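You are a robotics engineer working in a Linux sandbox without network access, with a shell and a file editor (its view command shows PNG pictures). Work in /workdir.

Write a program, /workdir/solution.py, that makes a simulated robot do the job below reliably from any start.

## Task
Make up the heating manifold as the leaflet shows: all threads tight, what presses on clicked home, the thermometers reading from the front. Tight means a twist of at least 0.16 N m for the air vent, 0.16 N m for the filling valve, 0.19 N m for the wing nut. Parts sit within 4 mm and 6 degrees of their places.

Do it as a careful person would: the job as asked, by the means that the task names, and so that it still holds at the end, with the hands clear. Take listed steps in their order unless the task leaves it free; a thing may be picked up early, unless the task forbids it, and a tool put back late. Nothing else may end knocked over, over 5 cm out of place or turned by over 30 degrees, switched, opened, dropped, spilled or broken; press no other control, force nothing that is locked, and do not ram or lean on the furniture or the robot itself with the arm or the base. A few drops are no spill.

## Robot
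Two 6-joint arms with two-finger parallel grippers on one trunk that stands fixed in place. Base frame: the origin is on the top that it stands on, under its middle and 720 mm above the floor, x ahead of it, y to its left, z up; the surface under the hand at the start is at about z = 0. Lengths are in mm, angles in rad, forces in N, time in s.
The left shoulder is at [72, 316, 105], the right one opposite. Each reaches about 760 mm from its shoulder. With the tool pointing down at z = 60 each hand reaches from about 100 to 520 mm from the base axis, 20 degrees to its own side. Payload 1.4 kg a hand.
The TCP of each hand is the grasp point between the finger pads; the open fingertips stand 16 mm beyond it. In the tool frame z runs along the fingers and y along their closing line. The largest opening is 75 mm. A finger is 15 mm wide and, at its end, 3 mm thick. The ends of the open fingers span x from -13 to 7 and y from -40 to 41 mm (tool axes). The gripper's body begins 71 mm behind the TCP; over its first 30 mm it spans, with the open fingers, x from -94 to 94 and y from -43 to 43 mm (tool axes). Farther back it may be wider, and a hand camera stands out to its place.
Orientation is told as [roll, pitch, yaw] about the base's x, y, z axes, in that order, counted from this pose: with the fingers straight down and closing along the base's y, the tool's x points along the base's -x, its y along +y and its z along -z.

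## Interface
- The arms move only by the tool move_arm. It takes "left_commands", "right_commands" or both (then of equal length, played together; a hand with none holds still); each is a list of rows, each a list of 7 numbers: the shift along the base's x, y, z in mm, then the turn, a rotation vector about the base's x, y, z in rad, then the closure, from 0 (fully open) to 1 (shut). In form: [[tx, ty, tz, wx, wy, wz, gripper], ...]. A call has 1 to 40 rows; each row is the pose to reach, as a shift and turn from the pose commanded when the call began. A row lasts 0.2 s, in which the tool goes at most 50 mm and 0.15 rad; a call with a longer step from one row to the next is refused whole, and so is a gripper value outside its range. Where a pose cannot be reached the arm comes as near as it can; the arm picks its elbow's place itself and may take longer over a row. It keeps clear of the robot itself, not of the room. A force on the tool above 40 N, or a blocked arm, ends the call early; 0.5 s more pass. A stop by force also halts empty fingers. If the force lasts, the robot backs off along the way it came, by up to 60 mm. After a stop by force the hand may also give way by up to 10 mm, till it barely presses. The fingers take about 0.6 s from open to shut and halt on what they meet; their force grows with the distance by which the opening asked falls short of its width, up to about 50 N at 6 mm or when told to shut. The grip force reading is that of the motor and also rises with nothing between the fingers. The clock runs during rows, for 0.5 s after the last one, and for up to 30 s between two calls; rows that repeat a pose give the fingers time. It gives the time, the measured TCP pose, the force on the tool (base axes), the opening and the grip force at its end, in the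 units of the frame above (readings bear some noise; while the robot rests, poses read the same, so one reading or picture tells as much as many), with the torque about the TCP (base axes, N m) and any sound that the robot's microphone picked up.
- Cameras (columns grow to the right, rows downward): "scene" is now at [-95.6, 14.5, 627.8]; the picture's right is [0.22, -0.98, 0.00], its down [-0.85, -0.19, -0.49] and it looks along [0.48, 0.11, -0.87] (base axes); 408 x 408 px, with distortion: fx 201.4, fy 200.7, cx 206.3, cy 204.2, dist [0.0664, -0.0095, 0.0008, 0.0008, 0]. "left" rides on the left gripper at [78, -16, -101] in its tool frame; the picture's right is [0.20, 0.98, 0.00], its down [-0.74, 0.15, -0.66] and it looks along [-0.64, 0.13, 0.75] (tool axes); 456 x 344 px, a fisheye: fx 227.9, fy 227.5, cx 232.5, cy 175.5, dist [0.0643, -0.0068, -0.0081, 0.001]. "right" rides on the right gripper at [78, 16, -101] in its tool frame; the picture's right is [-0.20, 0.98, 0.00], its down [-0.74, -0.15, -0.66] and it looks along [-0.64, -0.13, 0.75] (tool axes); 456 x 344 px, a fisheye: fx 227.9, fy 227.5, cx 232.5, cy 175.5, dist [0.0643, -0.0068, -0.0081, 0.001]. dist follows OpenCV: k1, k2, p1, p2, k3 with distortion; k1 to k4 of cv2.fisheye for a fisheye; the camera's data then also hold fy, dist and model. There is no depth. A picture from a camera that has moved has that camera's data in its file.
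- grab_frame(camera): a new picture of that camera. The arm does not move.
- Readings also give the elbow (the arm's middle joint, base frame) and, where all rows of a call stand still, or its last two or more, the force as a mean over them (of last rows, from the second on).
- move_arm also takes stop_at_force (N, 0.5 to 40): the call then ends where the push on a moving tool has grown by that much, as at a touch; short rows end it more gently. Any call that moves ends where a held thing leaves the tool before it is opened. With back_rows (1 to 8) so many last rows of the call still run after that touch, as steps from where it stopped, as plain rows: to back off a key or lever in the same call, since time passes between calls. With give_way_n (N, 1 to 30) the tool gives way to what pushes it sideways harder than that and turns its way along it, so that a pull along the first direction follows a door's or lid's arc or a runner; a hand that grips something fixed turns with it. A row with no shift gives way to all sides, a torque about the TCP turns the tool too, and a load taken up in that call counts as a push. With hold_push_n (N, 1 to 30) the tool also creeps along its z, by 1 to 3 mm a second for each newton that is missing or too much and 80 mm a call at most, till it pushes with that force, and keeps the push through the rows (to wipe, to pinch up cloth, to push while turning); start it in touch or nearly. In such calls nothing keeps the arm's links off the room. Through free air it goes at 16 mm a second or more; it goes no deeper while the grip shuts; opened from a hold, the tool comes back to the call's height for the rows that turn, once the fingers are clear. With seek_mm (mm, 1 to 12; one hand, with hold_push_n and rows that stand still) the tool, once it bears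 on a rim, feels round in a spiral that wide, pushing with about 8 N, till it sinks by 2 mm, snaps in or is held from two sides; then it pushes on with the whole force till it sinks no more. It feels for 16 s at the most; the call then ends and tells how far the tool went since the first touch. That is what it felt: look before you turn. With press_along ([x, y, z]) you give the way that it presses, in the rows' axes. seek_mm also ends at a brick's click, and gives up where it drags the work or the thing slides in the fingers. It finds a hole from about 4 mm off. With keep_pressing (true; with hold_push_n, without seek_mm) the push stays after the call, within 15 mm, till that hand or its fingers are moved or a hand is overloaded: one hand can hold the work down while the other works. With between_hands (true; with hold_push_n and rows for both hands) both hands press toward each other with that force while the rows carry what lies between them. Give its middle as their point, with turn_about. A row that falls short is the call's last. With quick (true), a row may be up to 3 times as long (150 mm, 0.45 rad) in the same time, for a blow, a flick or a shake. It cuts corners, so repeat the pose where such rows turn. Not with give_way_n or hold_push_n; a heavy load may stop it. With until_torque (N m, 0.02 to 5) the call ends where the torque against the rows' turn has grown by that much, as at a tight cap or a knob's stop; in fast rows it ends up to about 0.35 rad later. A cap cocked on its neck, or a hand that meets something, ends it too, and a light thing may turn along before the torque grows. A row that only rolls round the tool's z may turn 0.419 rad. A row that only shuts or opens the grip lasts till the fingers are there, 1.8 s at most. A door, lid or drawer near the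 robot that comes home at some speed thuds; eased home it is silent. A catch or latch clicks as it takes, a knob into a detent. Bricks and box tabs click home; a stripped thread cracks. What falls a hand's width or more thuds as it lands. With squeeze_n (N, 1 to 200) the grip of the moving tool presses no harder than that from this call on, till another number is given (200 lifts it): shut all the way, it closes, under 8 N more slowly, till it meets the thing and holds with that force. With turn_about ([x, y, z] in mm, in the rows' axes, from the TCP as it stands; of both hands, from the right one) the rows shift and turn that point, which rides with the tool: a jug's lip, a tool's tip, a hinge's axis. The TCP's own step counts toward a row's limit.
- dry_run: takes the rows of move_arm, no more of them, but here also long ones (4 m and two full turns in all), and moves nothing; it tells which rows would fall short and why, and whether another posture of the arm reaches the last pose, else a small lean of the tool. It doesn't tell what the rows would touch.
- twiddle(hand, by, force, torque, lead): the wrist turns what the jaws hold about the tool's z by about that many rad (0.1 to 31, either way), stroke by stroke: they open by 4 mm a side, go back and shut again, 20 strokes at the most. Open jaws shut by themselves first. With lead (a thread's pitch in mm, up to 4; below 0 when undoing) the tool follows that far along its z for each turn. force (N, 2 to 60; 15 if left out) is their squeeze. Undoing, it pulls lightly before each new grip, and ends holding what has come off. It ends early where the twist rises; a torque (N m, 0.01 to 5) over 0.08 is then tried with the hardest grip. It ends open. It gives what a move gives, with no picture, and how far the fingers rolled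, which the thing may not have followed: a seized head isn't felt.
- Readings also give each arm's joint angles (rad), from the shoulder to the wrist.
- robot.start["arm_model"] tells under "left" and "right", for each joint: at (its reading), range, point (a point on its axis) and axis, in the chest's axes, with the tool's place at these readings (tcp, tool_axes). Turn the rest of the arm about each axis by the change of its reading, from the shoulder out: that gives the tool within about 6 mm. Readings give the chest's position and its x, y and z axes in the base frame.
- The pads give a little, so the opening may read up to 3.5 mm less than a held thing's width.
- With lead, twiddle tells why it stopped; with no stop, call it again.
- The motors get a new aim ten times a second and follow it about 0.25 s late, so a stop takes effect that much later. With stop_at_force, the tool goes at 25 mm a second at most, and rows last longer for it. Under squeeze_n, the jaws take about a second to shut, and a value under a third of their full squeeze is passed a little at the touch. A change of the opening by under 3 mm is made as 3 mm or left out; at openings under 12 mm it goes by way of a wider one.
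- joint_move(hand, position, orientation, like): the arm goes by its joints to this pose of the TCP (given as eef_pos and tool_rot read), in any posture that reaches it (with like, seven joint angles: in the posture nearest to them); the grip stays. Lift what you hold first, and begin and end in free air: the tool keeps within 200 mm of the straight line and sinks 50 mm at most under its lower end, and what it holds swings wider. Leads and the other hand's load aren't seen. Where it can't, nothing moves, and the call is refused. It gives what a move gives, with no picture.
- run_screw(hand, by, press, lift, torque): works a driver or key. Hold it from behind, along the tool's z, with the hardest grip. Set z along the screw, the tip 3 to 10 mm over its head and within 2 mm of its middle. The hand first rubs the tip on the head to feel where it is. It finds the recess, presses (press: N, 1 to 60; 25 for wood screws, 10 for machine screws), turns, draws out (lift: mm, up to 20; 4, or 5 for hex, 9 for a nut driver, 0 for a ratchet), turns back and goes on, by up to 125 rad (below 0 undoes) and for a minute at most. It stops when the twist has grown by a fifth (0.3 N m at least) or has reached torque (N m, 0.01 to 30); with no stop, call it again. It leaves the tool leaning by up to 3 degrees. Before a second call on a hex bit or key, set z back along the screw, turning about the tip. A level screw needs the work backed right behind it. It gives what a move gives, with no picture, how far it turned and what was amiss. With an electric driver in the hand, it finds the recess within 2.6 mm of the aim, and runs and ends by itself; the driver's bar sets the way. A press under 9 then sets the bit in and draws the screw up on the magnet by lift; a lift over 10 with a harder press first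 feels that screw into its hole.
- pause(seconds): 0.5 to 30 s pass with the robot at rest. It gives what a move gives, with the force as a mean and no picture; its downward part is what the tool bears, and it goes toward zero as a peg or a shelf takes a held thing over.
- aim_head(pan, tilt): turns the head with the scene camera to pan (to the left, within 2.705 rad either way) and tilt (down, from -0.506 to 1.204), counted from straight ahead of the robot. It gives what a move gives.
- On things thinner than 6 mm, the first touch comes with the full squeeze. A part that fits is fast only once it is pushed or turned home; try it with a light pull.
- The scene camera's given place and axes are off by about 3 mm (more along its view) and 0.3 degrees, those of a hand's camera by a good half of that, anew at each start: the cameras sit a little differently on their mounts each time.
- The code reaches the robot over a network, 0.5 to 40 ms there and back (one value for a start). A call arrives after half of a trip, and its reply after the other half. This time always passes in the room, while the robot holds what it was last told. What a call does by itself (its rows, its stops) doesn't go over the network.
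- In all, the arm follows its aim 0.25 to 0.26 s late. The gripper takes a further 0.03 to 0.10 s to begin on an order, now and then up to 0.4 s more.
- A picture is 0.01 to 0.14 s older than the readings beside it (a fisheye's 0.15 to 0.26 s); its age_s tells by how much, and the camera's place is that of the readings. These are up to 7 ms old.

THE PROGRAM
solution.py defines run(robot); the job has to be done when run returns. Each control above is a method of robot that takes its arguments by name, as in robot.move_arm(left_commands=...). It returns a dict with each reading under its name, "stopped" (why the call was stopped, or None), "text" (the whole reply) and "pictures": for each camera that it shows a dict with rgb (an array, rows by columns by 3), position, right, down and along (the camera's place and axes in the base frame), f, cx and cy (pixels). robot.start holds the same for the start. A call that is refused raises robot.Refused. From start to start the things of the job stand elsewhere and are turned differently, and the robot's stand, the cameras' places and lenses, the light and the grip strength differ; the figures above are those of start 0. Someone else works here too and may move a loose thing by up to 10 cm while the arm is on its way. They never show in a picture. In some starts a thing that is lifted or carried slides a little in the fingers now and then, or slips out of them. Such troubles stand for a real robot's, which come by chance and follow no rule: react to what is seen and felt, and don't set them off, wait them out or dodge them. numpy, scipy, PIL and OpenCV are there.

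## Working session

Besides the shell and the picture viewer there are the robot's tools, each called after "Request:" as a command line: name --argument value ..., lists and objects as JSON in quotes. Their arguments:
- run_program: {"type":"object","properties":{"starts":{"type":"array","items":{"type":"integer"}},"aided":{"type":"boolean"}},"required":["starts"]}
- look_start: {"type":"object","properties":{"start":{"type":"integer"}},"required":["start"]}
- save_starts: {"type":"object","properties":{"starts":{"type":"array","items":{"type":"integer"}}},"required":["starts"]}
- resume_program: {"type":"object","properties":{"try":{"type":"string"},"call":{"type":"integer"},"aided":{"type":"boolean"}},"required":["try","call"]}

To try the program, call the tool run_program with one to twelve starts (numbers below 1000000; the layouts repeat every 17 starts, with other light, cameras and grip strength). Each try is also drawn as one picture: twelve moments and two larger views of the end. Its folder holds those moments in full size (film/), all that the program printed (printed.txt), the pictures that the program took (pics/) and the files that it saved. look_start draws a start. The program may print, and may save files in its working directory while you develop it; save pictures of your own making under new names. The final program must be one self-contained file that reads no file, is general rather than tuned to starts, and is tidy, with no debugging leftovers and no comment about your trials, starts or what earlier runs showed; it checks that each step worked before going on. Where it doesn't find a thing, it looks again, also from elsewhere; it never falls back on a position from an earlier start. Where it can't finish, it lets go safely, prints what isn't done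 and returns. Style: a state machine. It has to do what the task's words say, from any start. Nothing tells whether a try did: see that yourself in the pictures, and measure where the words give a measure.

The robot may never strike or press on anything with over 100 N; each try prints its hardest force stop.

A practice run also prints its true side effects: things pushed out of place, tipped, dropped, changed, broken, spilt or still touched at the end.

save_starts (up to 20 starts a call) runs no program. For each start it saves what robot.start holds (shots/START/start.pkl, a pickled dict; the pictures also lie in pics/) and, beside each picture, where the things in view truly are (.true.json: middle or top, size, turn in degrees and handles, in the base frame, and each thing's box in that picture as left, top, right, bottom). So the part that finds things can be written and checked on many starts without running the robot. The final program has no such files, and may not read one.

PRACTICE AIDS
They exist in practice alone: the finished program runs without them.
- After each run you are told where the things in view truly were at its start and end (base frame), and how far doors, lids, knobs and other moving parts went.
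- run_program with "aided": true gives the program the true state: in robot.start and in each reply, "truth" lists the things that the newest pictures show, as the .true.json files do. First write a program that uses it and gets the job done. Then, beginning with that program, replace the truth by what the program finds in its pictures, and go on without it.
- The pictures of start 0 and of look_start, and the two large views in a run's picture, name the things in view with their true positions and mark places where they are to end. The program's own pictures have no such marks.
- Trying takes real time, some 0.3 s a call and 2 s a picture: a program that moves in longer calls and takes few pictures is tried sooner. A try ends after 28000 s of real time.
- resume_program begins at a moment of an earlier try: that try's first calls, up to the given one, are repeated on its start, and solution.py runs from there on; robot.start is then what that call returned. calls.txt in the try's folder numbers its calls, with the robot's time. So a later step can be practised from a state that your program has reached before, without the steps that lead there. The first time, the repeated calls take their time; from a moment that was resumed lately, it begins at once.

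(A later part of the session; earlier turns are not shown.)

```bash
cd /workdir && cat src/i_bench.py
```

```text
# ------------------------------------------------------------------------------------ looking about

BARS, CONVINCING = ('red bar', 'blue bar'), 0.45


class Bench:
    """Getting to know the bench: where the plate, the leaflet and the parts are, and how the arms' readings err."""

    def __init__(self, robot):
        self.robot = robot
        self.arms = [Arm(robot, hand) for hand in SIDE]
        self.room = Room(self.arms)
        self.planner, self.calibration = Planner(self.room), Calibration(self.arms)
        self.plate = Shape(plate_solids(), 4)
        self.sample, self.calibrated, self.surveyed, self.trail = {}, False, False, -500 * EX

    def travel(self, arm, goal, opening=None, beyond=()):
        """Takes the arm to a posture by a clear path."""
        for other in self.arms:
            if other is not arm and np.abs(other.q - PARKED).max() > 0.2:
                self.park(other)
        self.come_free(arm)
        width = max(arm.opening if opening is None else opening, arm.width * bool(arm.load))
        path = self.planner.route(arm, goal, width, beyond)
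        if path is None:
            raise NoWay(f'the {arm.hand} arm has no clear way')
        arm.follow(path, opening, halt=2)
        arm.anchor()

    def come_free(self, arm):
        """Lifts the hand out from between things."""
        if arm.adrift:
            arm.anchor()
        for _ in range(2):
            if self.room.clearance(arm, arm.q[None], arm.width, load=load_points(arm))[0] < 2 and arm.tool()[2, 3] < 200:
                arm.rise(22)

    def hover(self, arm, T, height, opening=None):
        """Takes the tool to this height over T; a place that can't be come at is barred from further plans."""
        q = arm.joints(T)
        try:
            self.travel(arm, arm.raised(q, [height])[0], opening, [q])
        except Trouble:
            self.planner.barred.append((arm, q))
            raise

    def park(self, arm):
        self.come_free(arm)
        path = self.planner.route(arm, PARKED, arm.width)
        arm.follow(path or self.way_up(arm) + [PARKED], rest=0, halt=2)

    @staticmethod
    def way_up(arm):
        """A way straight up and back from wherever the arm is, to above everything."""
        path = list(column(arm, arm.tool(), [40, 90]))
        return path + [np.r_[path[-1][0], PARKED[1:5], path[-1][5]]]

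    def clear_the_view(self):
        for arm in self.arms:
            arm.anchor()
            arm.follow(self.way_up(arm) + [PARKED], OPEN, rest=0)

    def head_sweep(self, pan, bodies):
        self.robot.aim_head(pan=pan, tilt=1.0)
        self.robot.pause(seconds=0.5)
        return Sweep(Picture(self.robot.grab_frame(camera='scene')['pictures']['scene']), bodies)

    def find_fixture(self, sweep, shape, key, colour, spread, spans, support=0.7):
        camera, yaws = inverse(sweep.picture.pose), np.arange(-0.4, 0.41, 0.05)
        guesses = sweep.guesses(shape.skin(600), np.eye(4), key, colour, yaws, self.room.on_bench, 8, 4, 30)
        fits = [fit_edges(sweep.picture, shape, camera @ T, information(spread, camera[:3, :3]), spans=spans) for T in guesses]
        fit = max(fits, key=lambda fit: fit.support * fit.count, default=None)
        if fit is None or fit.support < support:
            return None
        T = sweep.picture.pose @ fit.pose
        return Body(shape, shift(*T[:2, 3]) @ spin(EZ, heading(T[:3, 0])))

    def find_fixtures(self):
        """Finds the plate, the leaflet and the bars with the head's camera."""
        room = self.room
        for pan in (0.0, 0.5, -0.5, 0.25, -0.25):
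            sweep = self.head_sweep(pan, room.bodies())
            room.plate = room.plate or self.find_fixture(sweep, self.plate, (-BAR_X, 60, PLATE_TOP), BLUE,
                                                         [15, 15, 2, 0.005, 0.005, 0.1], (5, 3, 2, 1.5))
            room.leaflet = room.leaflet or self.find_fixture(sweep, LEAFLET, (10, 0, 17), WHITE,
                                                             [25, 25, 2, 0.005, 0.02, 0.1], (10, 7, 5, 3, 2))
            if room.plate and room.leaflet:
                sweep.hide(in_camera(sweep.picture, room.bodies()))
                for kind in self.missing(BARS, 0.2):
                    room.add(sweep.parts(kind, room.on_bench, room.bodies(), 2)[:1])
                if not self.missing(BARS, 0.2):
                    return
        if not (room.plate and room.leaflet):
            raise Trouble('the plate or the leaflet is not to be seen')

    def missing(self, names=KINDS, merit=0.35):
        return [KINDS[name] for name in names
                if sum(part.kind.proper.name == name and part.merit > merit for part in self.room.parts) < KINDS[name].count]

    def tour(self, arm, postures):
        """Pictures from these postures, taken in a short round; those that can't be reached are left out."""
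        postures = list(postures)
        while postures:
            k = int(np.argmin([(np.abs(q - arm.q) * (2.5, 2, 2, 1, 1, 1)).max() for q in postures]))
            try:
                self.travel(arm, postures.pop(k), OPEN)
            except Trouble:
                continue
            yield arm.look()

    def free_views(self, arm, postures):
        return self.room.clearance(arm, postures, OPEN) > 18

    def calibrate(self, arm):
        """Looks at the plate from several sides and fits the error of the arm's readings to what is seen."""
        room, pictures, found = self.room, [], 0
        self.sample[arm] = arm.look()
        points = apply(room.plate.pose, [(x, y, PLATE_TOP) for x in (-70, 0, 70) for y in (-110, 0, 110)])
        postures, sight = self.planner.viewpoints(arm, self.sample[arm], points)
        postures = postures[np.argsort(-sight.sum(1))[:160]]
        weights = np.array([2, 2, 2, 1, 1, 0.7])
        for picture in self.tour(arm, spread_out(postures[self.free_views(arm, postures)] * weights, 7) / weights):
            pictures.append(picture)
            found += self.sight_plate(picture, wide=found < 3)
        if found < 3:
            raise Trouble(f'the {arm.hand} camera does not make out the plate')
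        arm.find_mount(pictures)
        self.recalibrate()
        return pictures

    def sight_plate(self, picture, wide):
        """Adds a sighting of the plate to the calibration; wide allows for a camera pose that is still rough."""
        room = self.room
        picture.update()
        T = inverse(picture.pose) @ room.plate.pose
        starts = [spin(axis, 0.06) @ T for axis in (EX, -EX, EY, -EY)] * wide + [T]
        others = picture.hand + in_camera(picture, room.bodies(room.plate)) * (not wide)
        fits = [fit_edges(picture, self.plate, S, information([20] * 3 + [0.1] * 3), others, anchor=T,
                          spans=(20, 14, 10, 6, 4, 2.5, 2)) for S in starts]
        fit = max(fits, key=lambda fit: fit.count)
        if fit.support < 0.7 or fit.count < 120:
            return False
        self.calibration.sightings.append((picture, fit))
        self.recalibrate()
        return True

    def recalibrate(self):
        """Refits the arms' errors to all that they have seen before the work began, and moves the parts to suit."""
        if not self.calibrated:
            self.calibration.landmarks = [(apply(part.rest, part.kind.middle)[2], part.views)
                                          for part in self.room.parts if len(part.views) > 1]
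            self.calibration.solve(self.room.plate.pose)
        for part in self.room.parts:
            if part.picture is not None and part.picture.arm is not None:
                part.picture.update()
                part.pose = part.picture.pose @ part.fit.pose
                part.pose = part.settled(part.picture.pose[:3, 3], self.room.floor(part.middle))

    def cells(self, on_plate=False):
        """A grid of points over the part of the bench on which loose parts may lie, or over the plate."""
        p = np.array([(x, y, 15.0) for x in range(90, 760, 40) for y in range(-700, 701, 40)])
        near = self.room.plate.shape.distance(apply(inverse(self.room.plate.pose), p)) < 12
        return p[self.room.on_bench(p) & (near == on_plate)]

    def scan(self, arm, points, most=9):
        """Pictures of those of the points that are on the arm's side, from as few postures as will do."""
        points = points[points[:, 1] * SIDE[arm.hand] < 30]
        if not len(points):
            return
        postures, sight = self.planner.viewpoints(arm, self.sample[arm], points)
        sight *= self.planner.random.uniform(0.8, 1, (len(sight), 1))
        chosen, seen = [], np.zeros(len(points))
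        while len(chosen) < most:
            gain = np.maximum(sight - seen, 0).sum(1)
            k = int(np.argmax(gain))
            if gain[k] < max(0.3, 0.012 * len(points)):
                break
            if self.free_views(arm, postures[k:k + 1])[0]:
                chosen.append(postures[k])
                seen = np.maximum(seen, np.minimum(1.4 * sight[k], 1))
            sight[k] = 0
        yield from self.tour(arm, chosen)

    def take_in(self, picture, kinds, on_plate=False):
        """Adds the parts of these kinds that the picture shows to what is known.

        Once the arms are calibrated, only what no convincing part accounts for is searched. A part that is lost after the
        survey may have fallen over, and what is seen near its trail gets the benefit of the doubt.
        """
        picture.update()
        room, eye = self.room, picture.pose[:3, 3]
        fixed = [body for body in room.bodies() if not any(body.kind in kind.forms for kind in kinds) or body.place is not None
                 or self.calibrated and body.merit > CONVINCING]
        sweep = Sweep(picture, [body for body in fixed if not (on_plate and body is room.plate)])
        for kind in kinds:
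            found = [part for form in (kind.forms if self.surveyed else [kind])
                     for part in sweep.parts(form, lambda p: room.on_bench(p) & (np.linalg.norm(p - eye, axis=1) < 450), fixed,
                                             kind.count + 1 + 4 * self.calibrated, PLATE_TOP * on_plate)]
            for part in found:
                if self.surveyed and len(kind.forms) > 1:
                    part.upset = True
                    part.merit *= (1 if part.kind is kind else 0.85) / (1 + (room.afloat(part) / 9) ** 2)
                part.merit += 0.2 * ramp(-length((part.middle - self.trail)[:2]), -150, -60) * (part.merit < CONVINCING)
            room.add(found)
            sure = [part for part in found if part.merit > CONVINCING and part in room.parts]
            fixed = fixed + sure
            sweep.hide(in_camera(picture, sure))
        self.recalibrate()

    def take_stock(self):
        """Finds everything on the bench, and looks again for what is missing."""
        kinds, pictures = list(KINDS.values()), []
        self.clear_the_view()
        self.find_fixtures()
        for arm in self.arms:
            for picture in itertools.chain(self.calibrate(arm), self.scan(arm, self.cells())):
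                self.take_in(picture, kinds)
                pictures.append(picture)
        self.calibrated = True
        for picture in pictures:
            self.take_in(picture, self.missing(merit=0.62))
        for arm in 2 * self.arms[::-1]:
            self.room.keep_best()
            log('missing', [kind.name for kind in self.missing()])
            self.seek(arm, self.cells(), self.missing(), lambda: not self.missing())
        self.room.keep_best()
        self.surveyed = True

    def seek(self, arm, points, kinds, enough, on_plate=False):
        """Looks over these points for parts of these kinds, till enough are found."""
        for picture in () if enough() else self.scan(arm, points):
            self.take_in(picture, kinds, on_plate)
            if enough():
                return

    def look_for(self, kind, near):
        """Seeks a loose part: first round the point near, then all over the bench, and last on the plate."""
        def found():
            return any(part.merit > 0.33 for part in self.room.loose(kind))

        cells = self.cells()
        arms = sorted(self.arms, key=lambda arm: length(arm_base(arm.hand) - near))
        for points, on_plate in ((cells[np.linalg.norm(cells - near, axis=1) < 170], False), (cells, False),
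                                 (self.cells(True), True)):
            for arm in arms:
                self.seek(arm, points, [kind], found, on_plate)
        self.room.keep_best()
```

```bash
cd /workdir && cat src/j_hands.py src/l_job.py
```

```text
# ------------------------------------------------------------------------------------- handling parts

PAD = np.array([0.0, 0.0, 8.0])
GRASP_SLACK = np.array([1.8, 1.8, 2, 0.06, 0.06, 0.05])
WIDE_SPANS, NARROW_SPANS = (14, 9, 6, 4, 2.5, 2), (6, 4, 2.5, 2)


def dial_upright(part, picture, T):
    """The pose T of a part; that of a thermometer is turned to suit its dial, if the picture shows that clearly."""
    if not part.kind.dial:
        return T
    turned, clarity = dial_heading(picture, T)
    log('   dial', clarity, 'turn', difference(turned, T)[5])
    return turned if clarity > (0.3 if length(difference(turned, T)) < 0.12 else 0.45) else T


class Handling(Bench):
    """Taking parts up and setting them down, guided by the hand's camera."""

    def remeasure(self, part, picture, spans, reaches=()):
        """Fits a part anew where it is thought to lie, or else within one of these reaches of that, in any of its forms.

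        Says whether it is there, or may be, being hidden.
        """
        kind, bodies = part.kind, self.room.bodies(part)
        others = picture.hand + in_camera(picture, bodies)

        def quality(found):
            return found.fit.support * colour_share(picture, found.kind, found.fit.pose, others)[0] * (found.fit.count > 14)

        def within(reach):
            return lambda p: np.linalg.norm((p - part.middle)[:, :2], axis=1) < reach

        def credit(found):
            return quality(found) - 0.03 * self.room.afloat(found) + 0.08 * (found.kind is kind)

        best = first = max((Sweep(picture, None).measure(kind, part.pose @ turn, others, spans) for turn in kind.mix_ups), key=quality)
        hidden = colour_share(picture, kind, inverse(picture.pose) @ part.pose, others)[1] < 0.45
        forms = kind.forms if (part.upset or kind.round) and self.room.afloat(part) < 15 else [kind]
        doubtful = 1.0 if part.upset else 0.7 if len(forms) + len(kind.rests) > 2 else 0.3
        for reach, enough in zip(reaches, (doubtful, 0.3)):
            if quality(best) < enough and not hidden:
                sweep, floor = Sweep(picture, bodies), self.room.floor(part.middle)
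                rivals = [[best] * (form is best.kind) + sweep.parts(form, within(reach), bodies, 3, floor, 2 + reach / 50)
                          for form in forms]
                rivals = [max(some, key=lambda f: quality(f) * math.sqrt(f.fit.count) * (1.15 if f is first else 1))
                          for some in rivals if some]
                best = max((f for f in rivals if f.kind is best.kind or quality(f) > 0.55), key=credit)
                log('   forms', [(f.kind.name, round(quality(f), 2), round(self.room.afloat(f), 1)) for f in rivals]) if len(forms) > 1 else 0  # dev
        log('   remeasure', kind.name, 'q', quality(best), 'first', quality(first), 'hidden', hidden, 'n', best.fit.count, 'moved', difference(best.pose, part.pose))
        if quality(best) < 0.3:
            return hidden
        kind = part.kind = best.kind
        part.shape, part.picture, part.merit = kind.shape, None, max(part.merit, quality(best))
        part.pose = dial_upright(part, picture, best.pose)
        if not kind.round and part.rest is not kind.rests[0]:
            level = part.settled(part.middle + EZ)
            part.pose = shift(*(part.middle - apply(level, kind.middle))) @ level
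        return True

    def locate(self, part, picture):
        """Measures a part and its loose neighbours in a picture from close by; says whether it may be there."""
        for other in self.room.loose():
            if other is not part and length(other.middle - part.middle) < 110:
                self.remeasure(other, picture, (9, 6, 4, 2.5, 2))
        return self.remeasure(part, picture, WIDE_SPANS, (35, 140) if part.place is None else ())

    def forget(self, part, near):
        """Gives up a part that is not where it was thought to be; it is to be sought near this point."""
        self.room.parts.remove(part)
        self.trail = near
        if part.place is not None:
            part.place.part, part.place = None, None

    def lose(self, arm):
        """Looks below the hand for the load that has slipped out of it."""
        part, arm.load = arm.load, None
        arm.back_off(25, part.kind.widths[0] + 22)
        self.find_again(arm, part, arm.tool()[:3, 3])

    def find_again(self, arm, part, near):
        """Looks how a part has come to lie that has left the fingers near this point."""
        self.forget(part, near * (1, 1, 0))
        self.take_in(arm.look(), [part.kind.proper])
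        log('   LOST', part.kind.name, self.trail, [(p.kind.name, p.middle.round(), round(p.merit, 2)) for p in self.room.loose(part.kind.proper)])

    def take_hold(self, move):
        """Closes the fingers on the move's part. If its looks keep changing with the view, it is taken as planned."""
        arm, part, kind = move.arm, move.part, move.part.kind
        grasps, width = kind.grasps[kind.family == kind.family[move.number]], kind.widths[move.number]
        expected, planned = part.pose, part.pose @ kind.grasps[move.number]

        def nearest_grasp():
            grip = min(grasps, key=lambda G: length((part.pose @ G - planned)[:3, :3]))
            if kind.round or part.rest is kind.rests[0]:
                return grip
            tips = apply(part.pose @ grip, hand_balls(arm.hand, round(width))[:, :3])[:, 2].min() - self.room.floor(part.middle)
            return grip @ shift(z=np.clip(tips + 1.2, 0, 5.5))

        self.hover(arm, planned, HOVER, move.opening)
        if not (self.locate(part, arm.look()) or self.room.doubted(part) or part.place and part.place.threaded):
            self.room.phantoms.append(part)
            self.forget(part, part.middle)
            raise Trouble(f'the {kind.name} is not where it was')
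        if part.kind is not kind:
            raise Trouble(f'what was taken for the {kind.name} is the {part.kind.name}')
        if length(difference(part.pose @ nearest_grasp(), planned) / np.repeat([16, 0.3], 3)) > 1:
            part.surprises, step = part.surprises + 1, (part.middle - apply(expected, kind.middle)) * (1, 1, 0)
            if part.surprises % 4 or length(step) > 8:
                raise Trouble(f'the {kind.name} lies otherwise than thought')
            part.pose = shift(*step) @ expected
        arm.approach(part.pose @ nearest_grasp(), PAD, GRASP_SLACK, 7)
        self.remeasure(part, arm.look(), NARROW_SPANS)
        grip = nearest_grasp()
        goal = part.pose @ grip
        arm.steer(goal, PAD, GRASP_SLACK)
        above = arm.lower(apply(goal, PAD)[2], PAD)
        off = difference(inverse(arm.tool()) @ goal, np.eye(4))
        if above > 6:
            log('  blocked', kind.name, 'above', above, 'F', arm.push)
            part.failures.append((arm.hand, goal))
            self.planner.barred.append((arm, arm.joints(goal)))
            arm.rise(HOVER - min(above, 25))
            raise Trouble(f'the hand does not get down to the {kind.name}')
        arm.grip(0)
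        log('  grip', kind.name, 'above', above, 'off', off, 'width', arm.width, 'of', width, 'loose', kind.loose[move.number], 'F', arm.push)
        arm.firm = not kind.loose[move.number]
        if not (width - 6 if arm.firm else 4) < arm.width < width + 4:
            part.failures.append((arm.hand, goal))
            empty = arm.width < 4
            arm.grip(move.opening)
            arm.rise(HOVER)
            if empty and part.merit < 0.35 or len(part.failures) > 3:
                self.room.phantoms.append(part)
                self.forget(part, part.middle)
            raise Trouble(f'the fingers did not close on the {kind.name} as they should')
        if not arm.firm and len(kind.rests) == 1:
            grip = min(kind.grasps[~kind.loose], key=lambda G: length((G - grip)[:3, :3]))
        part.picture, part.views, part.surprises = None, [], 0
        arm.load, arm.held = part, shift(off[0], 0, off[2]) @ spin(EY, off[4]) @ inverse(grip)

    def measure_hold(self, arm, picture, doubting=False):
        """Measures how a firmly held load sits in the fingers; unless it is on its seat, it may have slid far."""
        if arm.width < 3:
            raise Slipped(f'the {arm.load.kind.name} has slipped out of the fingers')
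        if not arm.firm:
            return
        kind, to_camera = arm.load.kind, inverse(arm.mount)
        others = picture.hand + in_camera(picture, self.room.bodies())

        def fitted(T, give, spans):
            lever = apply(to_camera, PAD) - T[:3, 3]
            prior = information([give, 0.5, give, 0.012, give / 35, 0.012], to_camera[:3, :3], lever)
            twist = np.r_[0, 0, 0, T[:3, 2]] * 0.1 * (kind.joint == 'screw' and not kind.round)
            return fit_edges(picture, kind.shape, T, np.linalg.inv(np.linalg.inv(prior) + np.outer(twist, twist)), others, spans=spans)

        fit = first = fitted(to_camera @ arm.held, 1.5, (10, 7, 4, 2.5, 2))
        if doubting or fit.support < 0.65 and arm.load.place is None:
            slides = [shift(x, 0, z) @ shift(*PAD) @ spin(EY, turn) @ shift(*-PAD)
                      for turn in (0, -0.3, 0.3) for x in (0, -8, 8) for z in (-6, 0, 7, 14)]
            fits = sorted((fitted(to_camera @ slide @ arm.held, 6, (14, 9, 5)) for slide in slides), key=lambda f: -f.count)
            fits = [fit] + [fitted(f.pose, 3, (7, 4, 2.5, 2)) for f in fits[:6]]
            fit = max(fits, key=lambda f: f.count * (1.5 - 0.3 * doubting if f is first else 1) * (f.support > 0.45 or f is first))
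        log('   hold', kind.name, 'sup', fit.support, 'first', first.support, 'n', fit.count, 'moved', difference(arm.mount @ fit.pose, arm.held), 'w', arm.width)
        if fit.support > 0.42:
            arm.held = arm.mount @ inverse(picture.pose) @ dial_upright(arm.load, picture, picture.pose @ fit.pose)

    def carry(self, arm, targets, final, height):
        """Takes the load to this height over the best of the targets, and gives the number of that."""
        for _ in range(4):
            k, _ = self.planner.placing(arm, arm.load, targets, inverse(arm.held), arm.width, final, 60)
            if k is None:
                break
            try:
                self.hover(arm, targets[k] @ inverse(arm.held), height)
                return k
            except NoWay:
                continue
        raise NoWay(f'there is no room to set the {arm.load.kind.name} down')

    @staticmethod
    def let_go(arm, T):
        """Opens the fingers on a part that rests at T, and leaves it."""
        arm.load.pose, arm.load = T, None
        arm.grip(arm.width + 16)
        arm.rise(HOVER)

    @staticmethod
    def landed(arm, poses):
        """These poses of the load, lowered till it, or else a finger, meets the bench."""
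        balls = hand_balls(arm.hand, round(arm.width + 12))
        fingers = apply(inverse(arm.held), balls[balls[:, 2] > -2, :3])
        lowest = np.minimum(apply(poses, arm.load.shape.corners)[..., 2].min(1), apply(poses, fingers)[..., 2].min(1) + 1)
        return np.array([shift(z=-z) @ T for z, T in zip(lowest, poses)])

    def lay_down(self, arm, stops):
        """Sets the load down on the bench in one of these poses, or near one."""
        part, random = arm.load, self.planner.random
        slack = np.array([4, 4, 2, 0.03, 0.03, min(0.1, 8 / part.kind.size.max())])
        stops = self.landed(arm, stops)
        try:
            k = self.carry(arm, stops, False, 30)
        except NoWay:
            steps = random.uniform(-1, 1, (60, 6)) * (12, 12, 0, 0, 0, 0.15)
            stops = np.array([nudged(stops[random.integers(len(stops))], step) for step in steps])
            stops = stops[self.planner.margins(part, stops) > 4]
            k = self.carry(arm, stops, False, 30)
        part.stays.append(stops[k])
        self.measure_hold(arm, arm.look())
        stop, point = self.landed(arm, stops[k:k + 1])[0], apply(arm.held, part.kind.middle)
        goal = stop @ inverse(arm.held)
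        arm.approach(goal, point, slack, 8)
        miss = arm.steer(goal, point, slack)
        above = arm.lower(apply(goal, point)[2] - 2, point)
        log('  set down', part.kind.name, 'miss', miss, 'above', above, 'F', arm.push, 'lean', angle_between(stop[:3, 2], EZ))
        part.pose, part.failures = arm.tool() @ arm.held, []
        self.let_go(arm, part.settled(part.middle + EZ))
        if part.kind is part.kind.proper:
            self.locate(part, arm.look())
        else:
            self.find_again(arm, part, apply(stop, part.kind.middle))


# --------------------------------------------------------------------------------------------- the job

MOST_TRIES, MOST_SETBACKS, MOST_TIME = 20, 150, 11000


class Job(Joining):
    """The state machine. Each state is a method that gives the next one; any Trouble leads to recover.

    survey -> clear -> choose -> pick -> offer -> fasten -> check -> choose ... -> finish
    A part that is in the way, or can't be fitted as it lies, goes by set_down; a missing one is sought in search.
    """

    def __init__(self, robot):
        super().__init__(robot)
        self.places = leaflet_places()
        self.place = self.move = self.trouble = None
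        self.setbacks, self.in_a_row, self.shifts, self.searched = 0, 0, 0, set()

    def run(self, state=None):
        state = state or self.survey
        while state is not None:
            try:
                log('STATE', state.__name__)
                state = state()
            except (Trouble, self.robot.Refused) as trouble:
                say('trouble:', trouble)
                log('TROUBLE', trouble)
                self.trouble, self.setbacks, self.in_a_row = trouble, self.setbacks + 1, self.in_a_row + 1
                state = self.recover if self.setbacks < MOST_SETBACKS and self.in_a_row < 8 else self.finish

    def survey(self):
        self.take_stock()
        return self.clear

    def clear(self):
        """Moves parts away from where the bars will overhang the plate."""
        room = self.room
        for part in room.loose() * (not room.mounted()):
            margin = 8 if part.kind.proper.weight > 1 else 32
            if part.merit > 0.2 and self.shifts < 10 and room.from_bars(apply(part.pose, part.kind.hull)).min() < margin:
                self.place = next(place for place in self.places if place.kind is part.kind.proper)
                self.move, self.shifts = self.planner.plan(part, self.place.pose(room.plate), 1), self.shifts + 1
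                log('CLEAR', part.kind.name, part.middle, self.move and self.move.cost)
                if self.move is not None:
                    return self.pick
        return self.choose

    def choose(self):
        """Takes up the leaflet's next step and plans the next move for it."""
        room = self.room
        place = next((place for place in self.places if not place.done and place.tries < MOST_TRIES), None)
        if place is None or max(arm.reply['t'] for arm in self.arms) > MOST_TIME or any(
                not other.done and other.step < place.step and other.kind.joint == 'lay' for other in self.places):
            return self.finish
        if place is not self.place:
            self.planner.barred = []
        self.place, self.in_a_row = place, 0
        place.tries += 1
        parts = [place.part] if place.part else sorted(room.loose(place.kind), key=lambda part: -part.merit)
        parts = [part for part in parts if part.merit > 0.2] or parts[:place.kind in self.searched]
        self.move = self.turning_move(place.part) if place.part and place.kind.joint == 'screw' else None
        for part in sorted(parts, key=lambda part: length(part.middle - room.plate.pose[:3, 3]) - 400 * min(part.merit, 0.5)):
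            if self.move is not None and (part.place or self.move.cost < REGRASP_COST + 2):
                break
            move = self.planner.plan(part, place.pose(room.plate))
            if move is not None and (self.move is None or move.cost < self.move.cost) and not (part.place and move.stops is not None):
                self.move = move
        if self.move is not None:
            m = self.move  # dev
            log('PLAN', place.label, m.part.middle, 'merit', m.part.merit, m.arm.hand, 'cost', m.cost, 'final', m.stops is None, 'tilt', angle_between((m.part.pose @ m.part.kind.grasps[m.number])[:3, 2], -EZ))
            return self.pick
        log('NO PLAN', place.label, [part.middle for part in parts])
        self.planner.barred = []
        self.places.sort(key=lambda other: (other.step, other is place))
        for part in parts:
            if part.place is None:
                self.forget(part, part.middle)
        return self.search

    def search(self):
        self.look_for(self.place.kind, self.trail)
        self.searched.add(self.place.kind)
        self.place.tries += 2 * (not self.room.loose(self.place.kind))
        return self.choose

    def pick(self):
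        arm, part = self.move.arm, self.move.part
        self.take_hold(self.move)
        self.in_a_row = 0
        if part.place is not None:
            arm.heard = ''
            self.sight_seat(arm, self.place)
            return self.fasten
        arm.rise(HOVER)
        self.measure_hold(arm, arm.look())
        return self.offer if self.move.stops is None else self.set_down

    def set_down(self):
        self.lay_down(self.move.arm, self.move.stops)
        return self.clear

    def offer(self):
        self.put_on(self.move.arm, self.place)
        self.place.part, self.move.part.place = self.move.part, self.place
        return self.fasten

    def fasten(self):
        arm, place = self.move.arm, self.place
        if place.kind.joint == 'press':
            self.press_home(arm, place)
        place.fast = place.kind.joint != 'screw' or self.screw_home(arm, place)
        self.let_go(arm, self.left_at(arm))
        return self.check

    def left_at(self, arm):
        """Where the load stands on its place."""
        place = self.place
        turn = heading((inverse(place.seen) @ arm.tool() @ arm.held)[:3, 0]) * (place.kind.joint == 'screw')
        height = np.clip(self.above(arm, place), 0, place.kind.lodged) * (not place.fast)
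        return shift(z=height) @ place.pose(self.room.plate) @ place.turn @ spin(EZ, turn)

    def check(self):
        """Looks at the part that has just been left on the manifold, and decides whether the step is done."""
        place, part = self.place, self.place.part
        seat = place.pose(self.room.plate) @ place.turn
        T = self.measure_seated(part, self.move.arm.look())
        if T is not None and place.kind.joint == 'lay':
            place.fast = length(T[:3, 3]) < 4.5 and length(difference(T, np.eye(4))[3:]) < 0.1
        elif T is not None:
            place.fast &= length(T[:2, 3]) < 8 and angle_between(T[:3, 2], EZ) < 0.2
        if place.fast:
            place.done = True
            if T is not None and not place.kind.round:
                part.pose = seat @ shift(*T[:2, 3] * ('bar' in place.label)) @ spin(EZ, heading(T[:3, 0]))
            say('done:', place.label)
            log('DONE', place.label)
        elif T is not None:
            part.pose = seat @ T
            if place.kind.joint == 'lay' or T[2, 3] > place.kind.lodged + 2 and not place.threaded:
                part.place = place.part = None
        elif not place.threaded:
            self.forget(part, part.middle)
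        return self.choose

    def recover(self):
        """Frees the arms after a setback, and goes on from what the hand then holds."""
        if isinstance(self.trouble, (Barred, Unseen)) and self.move is not None:
            self.planner.barred.append((self.move.arm, self.move.arm.q))
        for arm in self.arms:
            part, place, empty = arm.load, self.place, isinstance(self.trouble, Slipped) or arm.width < 3
            if part is not None and place.seen is not None and self.move.stops is None:
                dropped_on = empty and length(self.offset(arm, place)[:2]) < 12
                entered = part.place is not None and self.above(arm, place) < place.kind.lodged + 2
                if dropped_on or entered or place.threaded:
                    place.part, part.place, place.fast = part, place, arm.snapped()
                    part.pose, arm.load = self.left_at(arm), None
                else:
                    part.place = place.part = None
            if arm.load is None and place and place.part and arm is self.move.arm and not place.done:
                arm.back_off(HOVER, max(arm.opening, place.kind.widths[0] + 16))
                return self.check
            if arm.load is not None and empty:
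                self.lose(arm)
            elif arm.adrift:
                arm.back_off(30, 0 if arm.load else max(arm.opening, arm.width + 16))
        if not self.calibrated:
            return self.survey
        if isinstance(self.trouble, Unseen):
            self.find_manifold()
        if self.move is None or self.move.arm.load is None:
            if isinstance(self.trouble, NoWay):
                self.place.tries -= 0.75
            return self.clear
        if self.move.stops is None and self.in_a_row < 2 and not isinstance(self.trouble, NoWay):
            return self.offer
        self.move.stops = self.refuges(self.move.part)
        return self.set_down

    def refuges(self, part):
        """Poses on the bench in which the load may be left; a round one is to lie as it did when it was taken up."""
        T = part.settled(part.middle + EZ)
        rests = [shift(*-T[:2, 3]) @ T] if part.kind.round else part.kind.rests[:2]
        stops = np.concatenate(self.planner.stations(part, rests)[0])
        if self.in_a_row > 3:
            self.planner.barred = []
        return np.r_[stops, T[None]] if self.room.from_bars(T[:3, 3]) > 40 else stops

    def finish(self):
        """Takes the hands clear, with nothing in them, and says what is not done."""
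        for arm in self.arms:
            try:
                if arm.load is not None and arm.load.place is None:
                    self.lay_down(arm, self.refuges(arm.load))
                elif arm.load is not None or arm.adrift:
                    arm.load = None
                    arm.back_off(HOVER, arm.width + 16)
                self.park(arm)
            except (Trouble, self.robot.Refused) as trouble:
                say('trouble:', trouble)
        undone = [place.label for place in self.places if not place.done]
        say('not done: ' + ', '.join(undone) if undone else 'the manifold is made up')


def run(robot):
    Job(robot).run()
```

```bash
cd /workdir && cat src/f_arm.py
```

```text
# ---------------------------------------------------------------------------------------------- an arm

STIFFNESS = np.array([80e3, 80e3, 80e3, 10e3, 10e3, 10e3])
FLEX = np.array([1.0, 1.2, 2.5, 5.0, 5.0, 5.0]) * 1e-6
FRICTION = np.array([0.005, 0.008, 0.019, 0.0215, 0.0185, 0.0145])
SCATTER = np.array([0.0013, 0.008, 0.008, 0.003, 0.0022, 0.0025])
PLAY = np.array([0.0025, 0.0015, 0.001, 0.001, 0.001, 0.0015])
SCRUB_PUSH = 4.5
USUAL_ERROR = np.r_[np.zeros(6), 0, 0, -4, 0, -0.018, 0, 0.005, 0.008, 0.008]
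ERROR_SPREAD = np.r_[0.012, 0.015, 0.02, 0.05, 0.035, 0.05, 10, 10, 4, 0.01, 0.008, 0.012, 0.004, 0.008, 0.006]


class Trouble(Exception):
    """A step didn't go as planned; the state machine decides how to go on."""


class NoWay(Trouble):
    """A place can't be come at; the arm is still in free air."""


class Slipped(Trouble):
    """The load has left the fingers."""


class Barred(Trouble):
    """The robot's own guard has kept the arm from going on."""


class Unseen(Trouble):
    """The manifold is not where it was thought to be."""


def say(*words):
    print(*words, flush=True)


def reported_pose(reply, hand):
    roll, pitch, yaw = reply[hand + '_tool_rot']
    return pose(reply[hand + '_eef_pos'], rotation(yaw * EZ) @ rotation(pitch * EY) @ rotation(roll * EX) @ TOOL_DOWN)


def roll_pitch_yaw(T):
    R = T[:3, :3] @ TOOL_DOWN
    return [math.atan2(R[2, 1], R[2, 2]), -math.asin(R[2, 0]), math.atan2(R[1, 0], R[0, 0])]


class Arm:
    """One arm: its readings, the error of those readings, and moves that allow for the joints' friction.

    Joint angles are as the motors read them; tool poses are true ones. error holds the joints' offsets, the shift
    and turn of the trunk, and the sag of three joints.
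    """

    def __init__(self, robot, hand):
        self.robot, self.hand = robot, hand
        self.error, self.sense = USUAL_ERROR.copy(), np.zeros(6)
        self.mount = self.told_mount = inverse(reported_pose(robot.start, hand)) @ Picture(robot.start['pictures'][hand]).pose
        self.q = self.aim = backward(hand, reported_pose(robot.start, hand))
        self.opening, self.adrift = OPEN, True
        self.load, self.held, self.firm, self.heard = None, None, True, ''
        self.note(robot.start)

    def note(self, reply, aims=()):
        """Takes in the readings after a call that led through these aims."""
        q = refined(self.hand, np.delete(reply[self.hand + '_joint angles'], 2), reported_pose(reply, self.hand), 0.0004)
        middle, band = self.aim_for(q, 0) - q, self.friction(q)
        for aim in aims:
            step = np.clip(self.q, aim - middle - band, aim - middle + band) - self.q
            self.sense, self.q = np.clip(self.sense + step / PLAY, -1, 1), self.q + step
        if not len(aims):
            self.sense = np.clip(self.sense + (q - self.q) / PLAY, -1, 1)
        self.q, self.reply = q, reply
        self.width, self.twist = reply[self.hand + '_width'], reply[self.hand + '_moment'][2]
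        self.push = reply.get(self.hand + '_mean force', reply[self.hand + '_force'])[2]
        self.heard += str(reply.get('heard') or '')

    @staticmethod
    def deviation(q, error):
        fore, pitch = np.sin(q[..., 1] + q[..., 2] - CRANK), np.sin(q[..., 1:4].sum(-1))
        sag = np.zeros_like(q)
        sag[..., 1:4] = error[12:] * np.stack([np.sin(q[..., 1]) + 0.6 * fore, fore + 0.33 * pitch, pitch], -1)
        return error[:6] + sag

    def slackened(self):
        """The joint angles less the play that the last movement has left and the flex under the load."""
        return self.q - PLAY * self.sense - FLEX * self.bearing(self.q)

    def tool(self, q=None, error=None, links=False):
        q, error = self.slackened() if q is None else q, self.error if error is None else error
        T, centres = forward(self.hand, q + self.deviation(q, error), True)
        trunk = self.trunk(error)
        return (trunk @ T, apply(trunk, centres)) if links else trunk @ T

    @staticmethod
    def trunk(error):
        return nudged(shift(z=CHEST), error[6:12]) @ shift(z=-CHEST)

    def joints(self, T):
        q = backward(self.hand, inverse(self.trunk(self.error)) @ T)
        return q - self.deviation(q, self.error)

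    def near_joints(self, T):
        """Joint angles that put the TCP at T, with the tool leaning outward where the wrist can't bend far enough."""
        T = np.array(T)
        for _ in range(5):
            q = self.joints(T)
            excess = np.clip(np.maximum(q[..., 3] - HIGHEST[3] + 0.07, 0.2 * (LOWEST[2] + 0.07 - q[..., 2])), 0, 0.3)
            turn = SIDE[self.hand] * q[..., 0]
            axis = np.cross(np.stack([np.sin(turn), -np.cos(turn), 0 * turn], -1)[..., None, :], -np.eye(3))
            lean = 0.6 * excess[..., None, None]
            T[..., :3, :3] = (np.eye(3) + np.sin(lean) * axis + (1 - np.cos(lean)) * axis @ axis) @ T[..., :3, :3]
        return self.joints(T)

    def rows(self, aims, opening, step=44.0):
        """Rows for move_arm that lead from the present aim through these aims, and the aim of each row."""
        dense = [self.aim]
        for goal in aims:
            for count in itertools.count(1):
                piece = np.linspace(dense[-1], goal, count + 1)
                T = forward(self.hand, piece)
                if (np.linalg.norm(np.diff(T[:, :3, 3], axis=0), axis=1).max() < step
                        and np.linalg.norm(np.diff(T[:, :3, :3], axis=0), axis=(1, 2)).max() < step / 230):
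                    break
            dense += list(piece[1:])
        T = forward(self.hand, np.array(dense))
        steps = np.array([difference(A, T[0]) for A in T])
        for before, step in zip(steps, steps[1:]):
            if length(step[3:] - before[3:]) > pi:
                step[3:] -= 2 * pi * unit(step[3:])
        return [[*map(float, step), 1 - opening / OPEN] for step in steps[1:]], dense[1:]

    def send(self, aims, opening=None, rest=0, step=44.0, **options):
        """Leads the motors' aim through the given joint angles, then lets rest rows pass."""
        self.opening = self.opening if opening is None else float(np.clip(opening, 0, OPEN))
        aims = [np.clip(q, LOWEST + 0.004, HIGHEST - 0.004) for q in aims]
        aims += aims[-1:] * rest
        while aims:
            rows, aims = self.rows(aims, self.opening, step)
            count = next((k for k, row in enumerate(rows) if k == 40 or length(row[3:6]) > 2.9), len(rows))
            self.note(self.robot.move_arm(**{self.hand + '_commands': rows[:count]}, **options), aims[:count])
            if self.reply['stopped'] or 'short' in self.reply['text']:
                self.aim, self.adrift = self.q, True
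                why = self.reply['stopped'] or 'it fell short'
                sort = Slipped if 'left the tool' in why else Barred if 'short' in self.reply['text'] else Trouble
                raise sort(f'the {self.hand} arm was stopped ({why})')
            self.aim, aims = aims[count - 1], aims[count:]

    def would_pass(self, path):
        """Whether the robot's own guard lets the arm follow this path."""
        rows = self.rows(path, self.opening, 70.0)[0]
        rows = rows[::-1][::math.ceil(len(rows) / 40)][::-1]
        try:
            return 'short' not in self.robot.dry_run(**{self.hand + '_commands': rows})['text']
        except self.robot.Refused:
            return False

    def would_reach(self, q, opening):
        """Whether the robot's own guard allows this posture at all."""
        row = [*map(float, difference(forward(self.hand, q), forward(self.hand, self.aim))), 1 - opening / OPEN]
        try:
            return 'no clear posture' not in self.robot.dry_run(**{self.hand + '_commands': [row]})['text']
        except self.robot.Refused:
            return True

    def anchor(self):
        """Sets the motors' aim outright: move_arm only shifts it, and after a stop or a long way it is uncertain."""
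        aim = np.clip(self.aim_for(self.q, 0) if self.adrift else self.aim, LOWEST + 0.01, HIGHEST - 0.01)
        T, self.adrift = forward(self.hand, aim), False
        try:
            self.note(self.robot.joint_move(hand=self.hand, position=T[:3, 3].tolist(), orientation=roll_pitch_yaw(T),
                                            like=np.insert(aim, 2, 0).tolist()))
            self.aim = aim
        except self.robot.Refused as refusal:
            say('trouble:', refusal)

    def back_off(self, height, opening):
        """After a stop: eases off, sets the fingers and goes straight up."""
        self.anchor()
        self.grip(opening)
        self.rise(height)

    def torques(self, q, force, point, torque=(0, 0, 0)):
        """The joints' torques (N mm) with which the tool exerts a force at this point of its own, and a torque."""
        lever = forward(self.hand, q)[:3, :3] @ point
        return jacobian(self.hand, q).T @ np.r_[force, np.cross(lever, force) + torque]

    def lead(self, q, force, point, torque=(0, 0, 0)):
        """How far the aim must run ahead of q for the tool to exert them without moving."""
        return self.torques(q, force, point, torque) * (1 / STIFFNESS + FLEX)

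    def bearing(self, q):
        """The joints' torques that carry the load."""
        if self.load is None:
            return np.zeros(6)
        return self.torques(q, self.load.kind.weight * EZ, apply(self.held, self.load.kind.middle))

    def friction(self, q):
        """How far each joint lags behind its aim; at the shoulder this grows with the weight that it bears."""
        weight = abs(sin(q[1]) + 0.6 * sin(q[1] + q[2] - CRANK) + 0.2 * sin(q[1:4].sum()))
        return FRICTION + np.eye(6)[1] * 0.016 * weight

    def aim_for(self, q, way):
        """The aim that brings the joints to q when they move this way (-1, 0 or 1 each)."""
        band = self.friction(q)
        return q + self.bearing(q) / STIFFNESS + way * band - 0.2 * (band - FRICTION)

    def follow(self, path, opening=None, rest=3, step=44.0, exact=False, halt=0):
        """Moves along a path of postures, each joint's aim running ahead by its lag.

        exact takes that lag up before each leg, and halt is the number of rows for which it waits at each corner.
        """
        aims, last, way = [], self.q, np.zeros(6)
        for q in path:
            q = q + FLEX * self.bearing(q)
            before, way = way, np.where(np.abs(q - last) > 0.004, np.sign(q - last), 0)
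            aims += aims[-1:] * halt + [self.aim_for(last, 0.8 * way)] * int(exact and (way != before).any())
            aims.append(self.aim_for(q, way))
            last = q
        self.send(aims, opening, rest, step)

    def jog(self, steps, extra=0.0):
        """A small move of some joints, while the others stay at rest in the middle of their friction."""
        start, way = self.q, np.sign(steps)
        count = int(np.abs(steps).max() / 0.012) + 2
        self.send([self.aim_for(start + t * steps, way * min(1.0, 0.75 + t)) + t * way * extra
                   for t in np.linspace(0, 1, count)], rest=3)

    def raised(self, q, heights):
        """The postures with the TCP at these heights above that of q; far out, only shoulder and wrist move."""
        start, postures = forward(self.hand, q)[:3, 3], np.tile(q, (len(heights), 1))
        outward = (start - arm_base(self.hand)) * (1, 1, 0)
        if length(outward) < 190:
            return backward(self.hand, np.array([shift(z=h) @ forward(self.hand, q) for h in heights]))
        outward = unit(outward)
        for _ in range(4):
            T, centres = forward(self.hand, postures, True)
            miss = start + np.outer(heights, EZ) - T[:, :3, 3]
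            shoulder, knuckle = (T[:, :3, 3] - centres[:, k] for k in (0, 2))
            postures[:, 1] -= miss[:, 2] / np.maximum(shoulder @ outward, 90)
            miss = start - forward(self.hand, postures)[:, :3, 3]
            postures[:, 3] -= miss @ outward / np.maximum(-knuckle[:, 2], 150)
            postures[:, 3] = np.minimum(postures[:, 3], max(q[3], HIGHEST[3] - 0.04))
        return postures

    def correction(self, goal, point, slack):
        """Joint steps that bring the tool to goal, and the miss that remains if only the shoulder moves.

        point is the tool's point that matters most, slack what may be missed there (3 shifts, 3 turns). The shoulder
        is always free, as it makes the last way down; other joints move only where that is worth their scatter.
        """
        lowered, offset = self.slackened(), shift(*point)
        for _ in range(3):
            lowered[1] += (goal @ offset - self.tool(lowered) @ offset)[2, 3] / self.sink(lowered, point)
        T = self.tool(lowered)
        J = self.rates(lowered, point)
        miss = difference(goal @ offset, T @ offset)
        A, b, best = J / slack[:, None], miss / slack, (np.inf, None)
        for mask in itertools.product((0, 1), (1,), (0, 1), (0, 1), (0, 1), (0, 1)):
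            steps = np.linalg.solve((A.T @ A) * np.outer(mask, mask) + np.eye(6) * 50, (A.T @ b) * mask)
            noise = (np.delete(A, 2, 0) * SCATTER * mask)[:, [0, 2, 3, 4, 5]]
            cost = length(b - A @ steps) ** 2 + (noise ** 2).sum() + 0.15 * sum(mask)
            best = min(best, (cost, steps), key=lambda pair: pair[0])
        return best[1] + lowered - self.slackened(), miss

    def rates(self, q, point):
        """The shift of a point of the tool and the tool's turn for a unit step of each joint."""
        J = jacobian(self.hand, q)
        J[:3] += np.cross(J[3:].T, forward(self.hand, q)[:3, :3] @ point).T
        return J

    def sink(self, q, point):
        """How far a point of the tool moves up for a unit step of the shoulder."""
        T, centres = forward(self.hand, q, True)
        return -max(float((apply(T, point) - centres[0]) @ unit(centres[0] - arm_base(self.hand))), 60.0)

    def approach(self, goal, point, slack, above, opening=None):
        """From over goal, comes straight down till the tool is this far above it."""
        q, height = self.slackened() + self.correction(goal, point, slack)[0], (self.tool() - goal)[2, 3]
        self.follow(self.raised(q, np.linspace(height, above, int(abs(height - above) / 15) + 2)), opening, step=14.0, exact=True)

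    def rise(self, height, opening=None):
        heights = np.linspace(0, height, int(height / 12) + 2)[1:]
        self.follow(self.raised(self.slackened(), heights), opening, step=16.0, exact=True)

    def steer(self, goal, point, slack, tries=6):
        """Trims the posture until lowering the shoulder alone leads to goal. Gives the miss that remains."""
        extra = np.zeros(6)
        for _ in range(tries):
            steps, miss = self.correction(goal, point, slack)
            steps[1], start = 0, self.q
            if not steps.any() or length(miss / slack) < 1:
                return miss
            below = (goal - self.tool(self.slackened() + steps))[2] @ (*point, 1)
            steps[1] = (below > -1) * (below + 3) / self.sink(self.q, point)
            self.jog(steps + PLAY * (np.sign(steps) - self.sense) * (steps != 0), extra)
            stuck = (steps != 0) & ((self.q - start) * np.sign(steps) < 0.4 * np.abs(steps))
            extra = np.where(stuck, extra + 0.18 * FRICTION, extra / 2)
        return self.correction(goal, point, slack)[1]

    def lower(self, height, point, within=1.5):
        """Lowers a point of the tool to this height with the shoulder alone; gives how far above it stays."""
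        for attempt in range(3):
            above = apply(self.tool(), point)[2] - height
            if above < within or attempt == 2:
                return above
            self.jog(np.eye(6)[1] * above / -self.sink(self.q, point), 0.005 * attempt)

    def scrub(self, point, radius, turn, first):
        """Rubs the load to and fro on the rim that it rests on, with the wrist; says whether it has sunk in.

        The strokes form a star of this radius that begins at the heading first; turn is a wiggle about the upright.
        """
        centre, drag, top = self.q, 1.2, None
        J = self.rates(centre, point)
        wrist = np.vstack([np.zeros((3, 3)), np.linalg.pinv(J[[0, 1, 5], 3:] * [[1], [1], [100]], 0.02) * (1, 1, 100)])
        for k in range(11):
            reach = (radius + 0.45 * drag + 0.5) * (k > 0)
            azimuth = first + (k - 1) * 0.8 * pi + (k > 5) * 0.2 * pi
            start, goal = self.q, centre + wrist @ (reach * cos(azimuth), reach * sin(azimuth), turn * (k % 3 - 1))
            goal[:3] = start[:3]
            stroke, way = (J[:3] @ (goal - start)) * (1, 1, 0), np.tanh((goal - start) / 0.003) + np.eye(6)[1]
            force = drag * unit(stroke) * (k > 0) - SCRUB_PUSH * EZ
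            lead = self.torques(start, force, point) / STIFFNESS
            self.send([self.aim_for(start + t * (goal - start), way) + lead for t in (0.25, 0.5, 0.75, 1)], rest=1)
            height, short = apply(self.tool(), point)[2], (J[:3] @ (goal - self.q)) @ unit(stroke)
            log('     scrub', k, 'at', (J[:3] @ (self.q - centre)), 'short', short, 'drag', drag, 'F', self.push)
            top = height if top is None else top
            if height < top - 3:
                break
            drag = float(np.clip(drag + 0.17 * short * (k > 0), 0.3, 7))
        self.send([self.aim_for(np.r_[self.q[:3], centre[3:]], np.eye(6)[1])], rest=2)
        return height < top - 3

    def bear_down(self, point, most):
        """Pushes the load straight down, harder and harder till it is heard to snap home, and eases off again."""
        q = self.q
        for force in np.arange(8, most + 4, 3):
            self.send([self.aim_for(q, 0) + self.lead(q, -force * EZ, point)], rest=3)
            log('     press', force, 'F', self.push, 'z', apply(self.tool(), point)[2], self.heard)
            if self.snapped() or self.push > most:
                break
        q = self.q - FLEX * self.torques(self.q, -force * EZ, point)
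        self.send([self.aim_for(q, 0) + self.lead(q, -f * EZ, point) for f in np.linspace(force, 0, 5)], rest=2)

    def snapped(self):
        return 'snap' in self.heard or 'click' in self.heard

    def grip(self, opening):
        self.send([self.aim_for(self.q, 0)], opening, rest=3)

    def look(self):
        """A picture from the hand's camera, with the camera's true pose and the hand's own shape."""
        picture = Picture(self.robot.grab_frame(camera=self.hand)['pictures'][self.hand])
        self.q = refined(self.hand, self.q, picture.pose @ inverse(self.told_mount), 0.001)
        picture.arm, picture.q, picture.opening = self, self.slackened(), self.width
        picture.update()
        return picture

    def find_mount(self, pictures):
        """Measures where the camera really sits on the hand, from how it sees the fingers."""
        steps = []
        for picture in pictures:
            shape, T = picture.hand[0]
            fit = fit_edges(picture, shape, T, information([2.5] * 3 + [0.003] * 3), ground=ANY, spans=(12, 8, 5, 3, 2))
            if fit.support > 0.7:
                steps.append(difference(inverse(fit.pose), self.mount))
        if steps:
            self.mount = nudged(self.mount, np.median(steps, 0))


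class Calibration:
    """Fits the errors of both arms' readings to what their cameras have seen.

    sightings are (picture, Fit) of the plate. landmarks are parts at rest, each with the height of its middle and a
    list of (picture, ray); the rays must meet at that height. The arms share all errors but the joints' offsets.
    """

    def __init__(self, arms):
        self.arms, self.sightings, self.landmarks = arms, [], []
        self.usual, self.spread = (np.r_[v[:6], v] for v in (USUAL_ERROR, ERROR_SPREAD))
        self.errors = self.usual.copy()

    def share(self, arm, errors):
        first = 6 * self.arms.index(arm)
        return np.r_[errors[first:first + 6], errors[12:]]

    def solve(self, plate):
        steps = self.spread * 1e-3
        for _ in range(3):
            @functools.lru_cache(None)
            def cameras(view):
                return np.array([view.arm.tool(view.q, self.share(view.arm, self.errors + step))
                                 for step in (0, *np.diag(steps))]) @ view.arm.mount

            terms = []
            for view, fit in self.sightings:
                seen = inverse(cameras(view)) @ plate
                J = np.array([difference(T, seen[0]) for T in seen[1:]]).T / steps
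                spread = 4 * fit.cov + J[:, :12] @ J[:, :12].T * 0.0015 ** 2 + np.diag([0.2] * 3 + [6e-6] * 3)
                terms.append((J, difference(fit.pose, seen[0]), np.linalg.inv(spread)))
            for height, views in self.landmarks:
                T = np.array([cameras(view) for view, _ in views])
                rays = np.einsum('neij,nj->nei', T[..., :3, :3], np.array([ray for _, ray in views]))
                p = (T[..., :3, 3] + rays * (height - T[..., 2:3, 3]) / rays[..., 2:])[..., :2]
                for spot in p - p.mean(0):
                    terms.append(((spot[1:] - spot[0]).T / steps, -spot[0], np.eye(2) / 1.3 ** 2))
            matrix = np.diag(1 / self.spread ** 2)
            vector = matrix @ (self.usual - self.errors)
            for J, miss, weight in terms:
                weight = weight / max(1.0, math.sqrt(miss @ weight @ miss / len(miss)) / 2)
                matrix, vector = matrix + J.T @ weight @ J, vector + J.T @ weight @ miss
            self.errors = self.errors + np.linalg.solve(matrix, vector)
        for arm in self.arms:
            arm.error = self.share(arm, self.errors)
```

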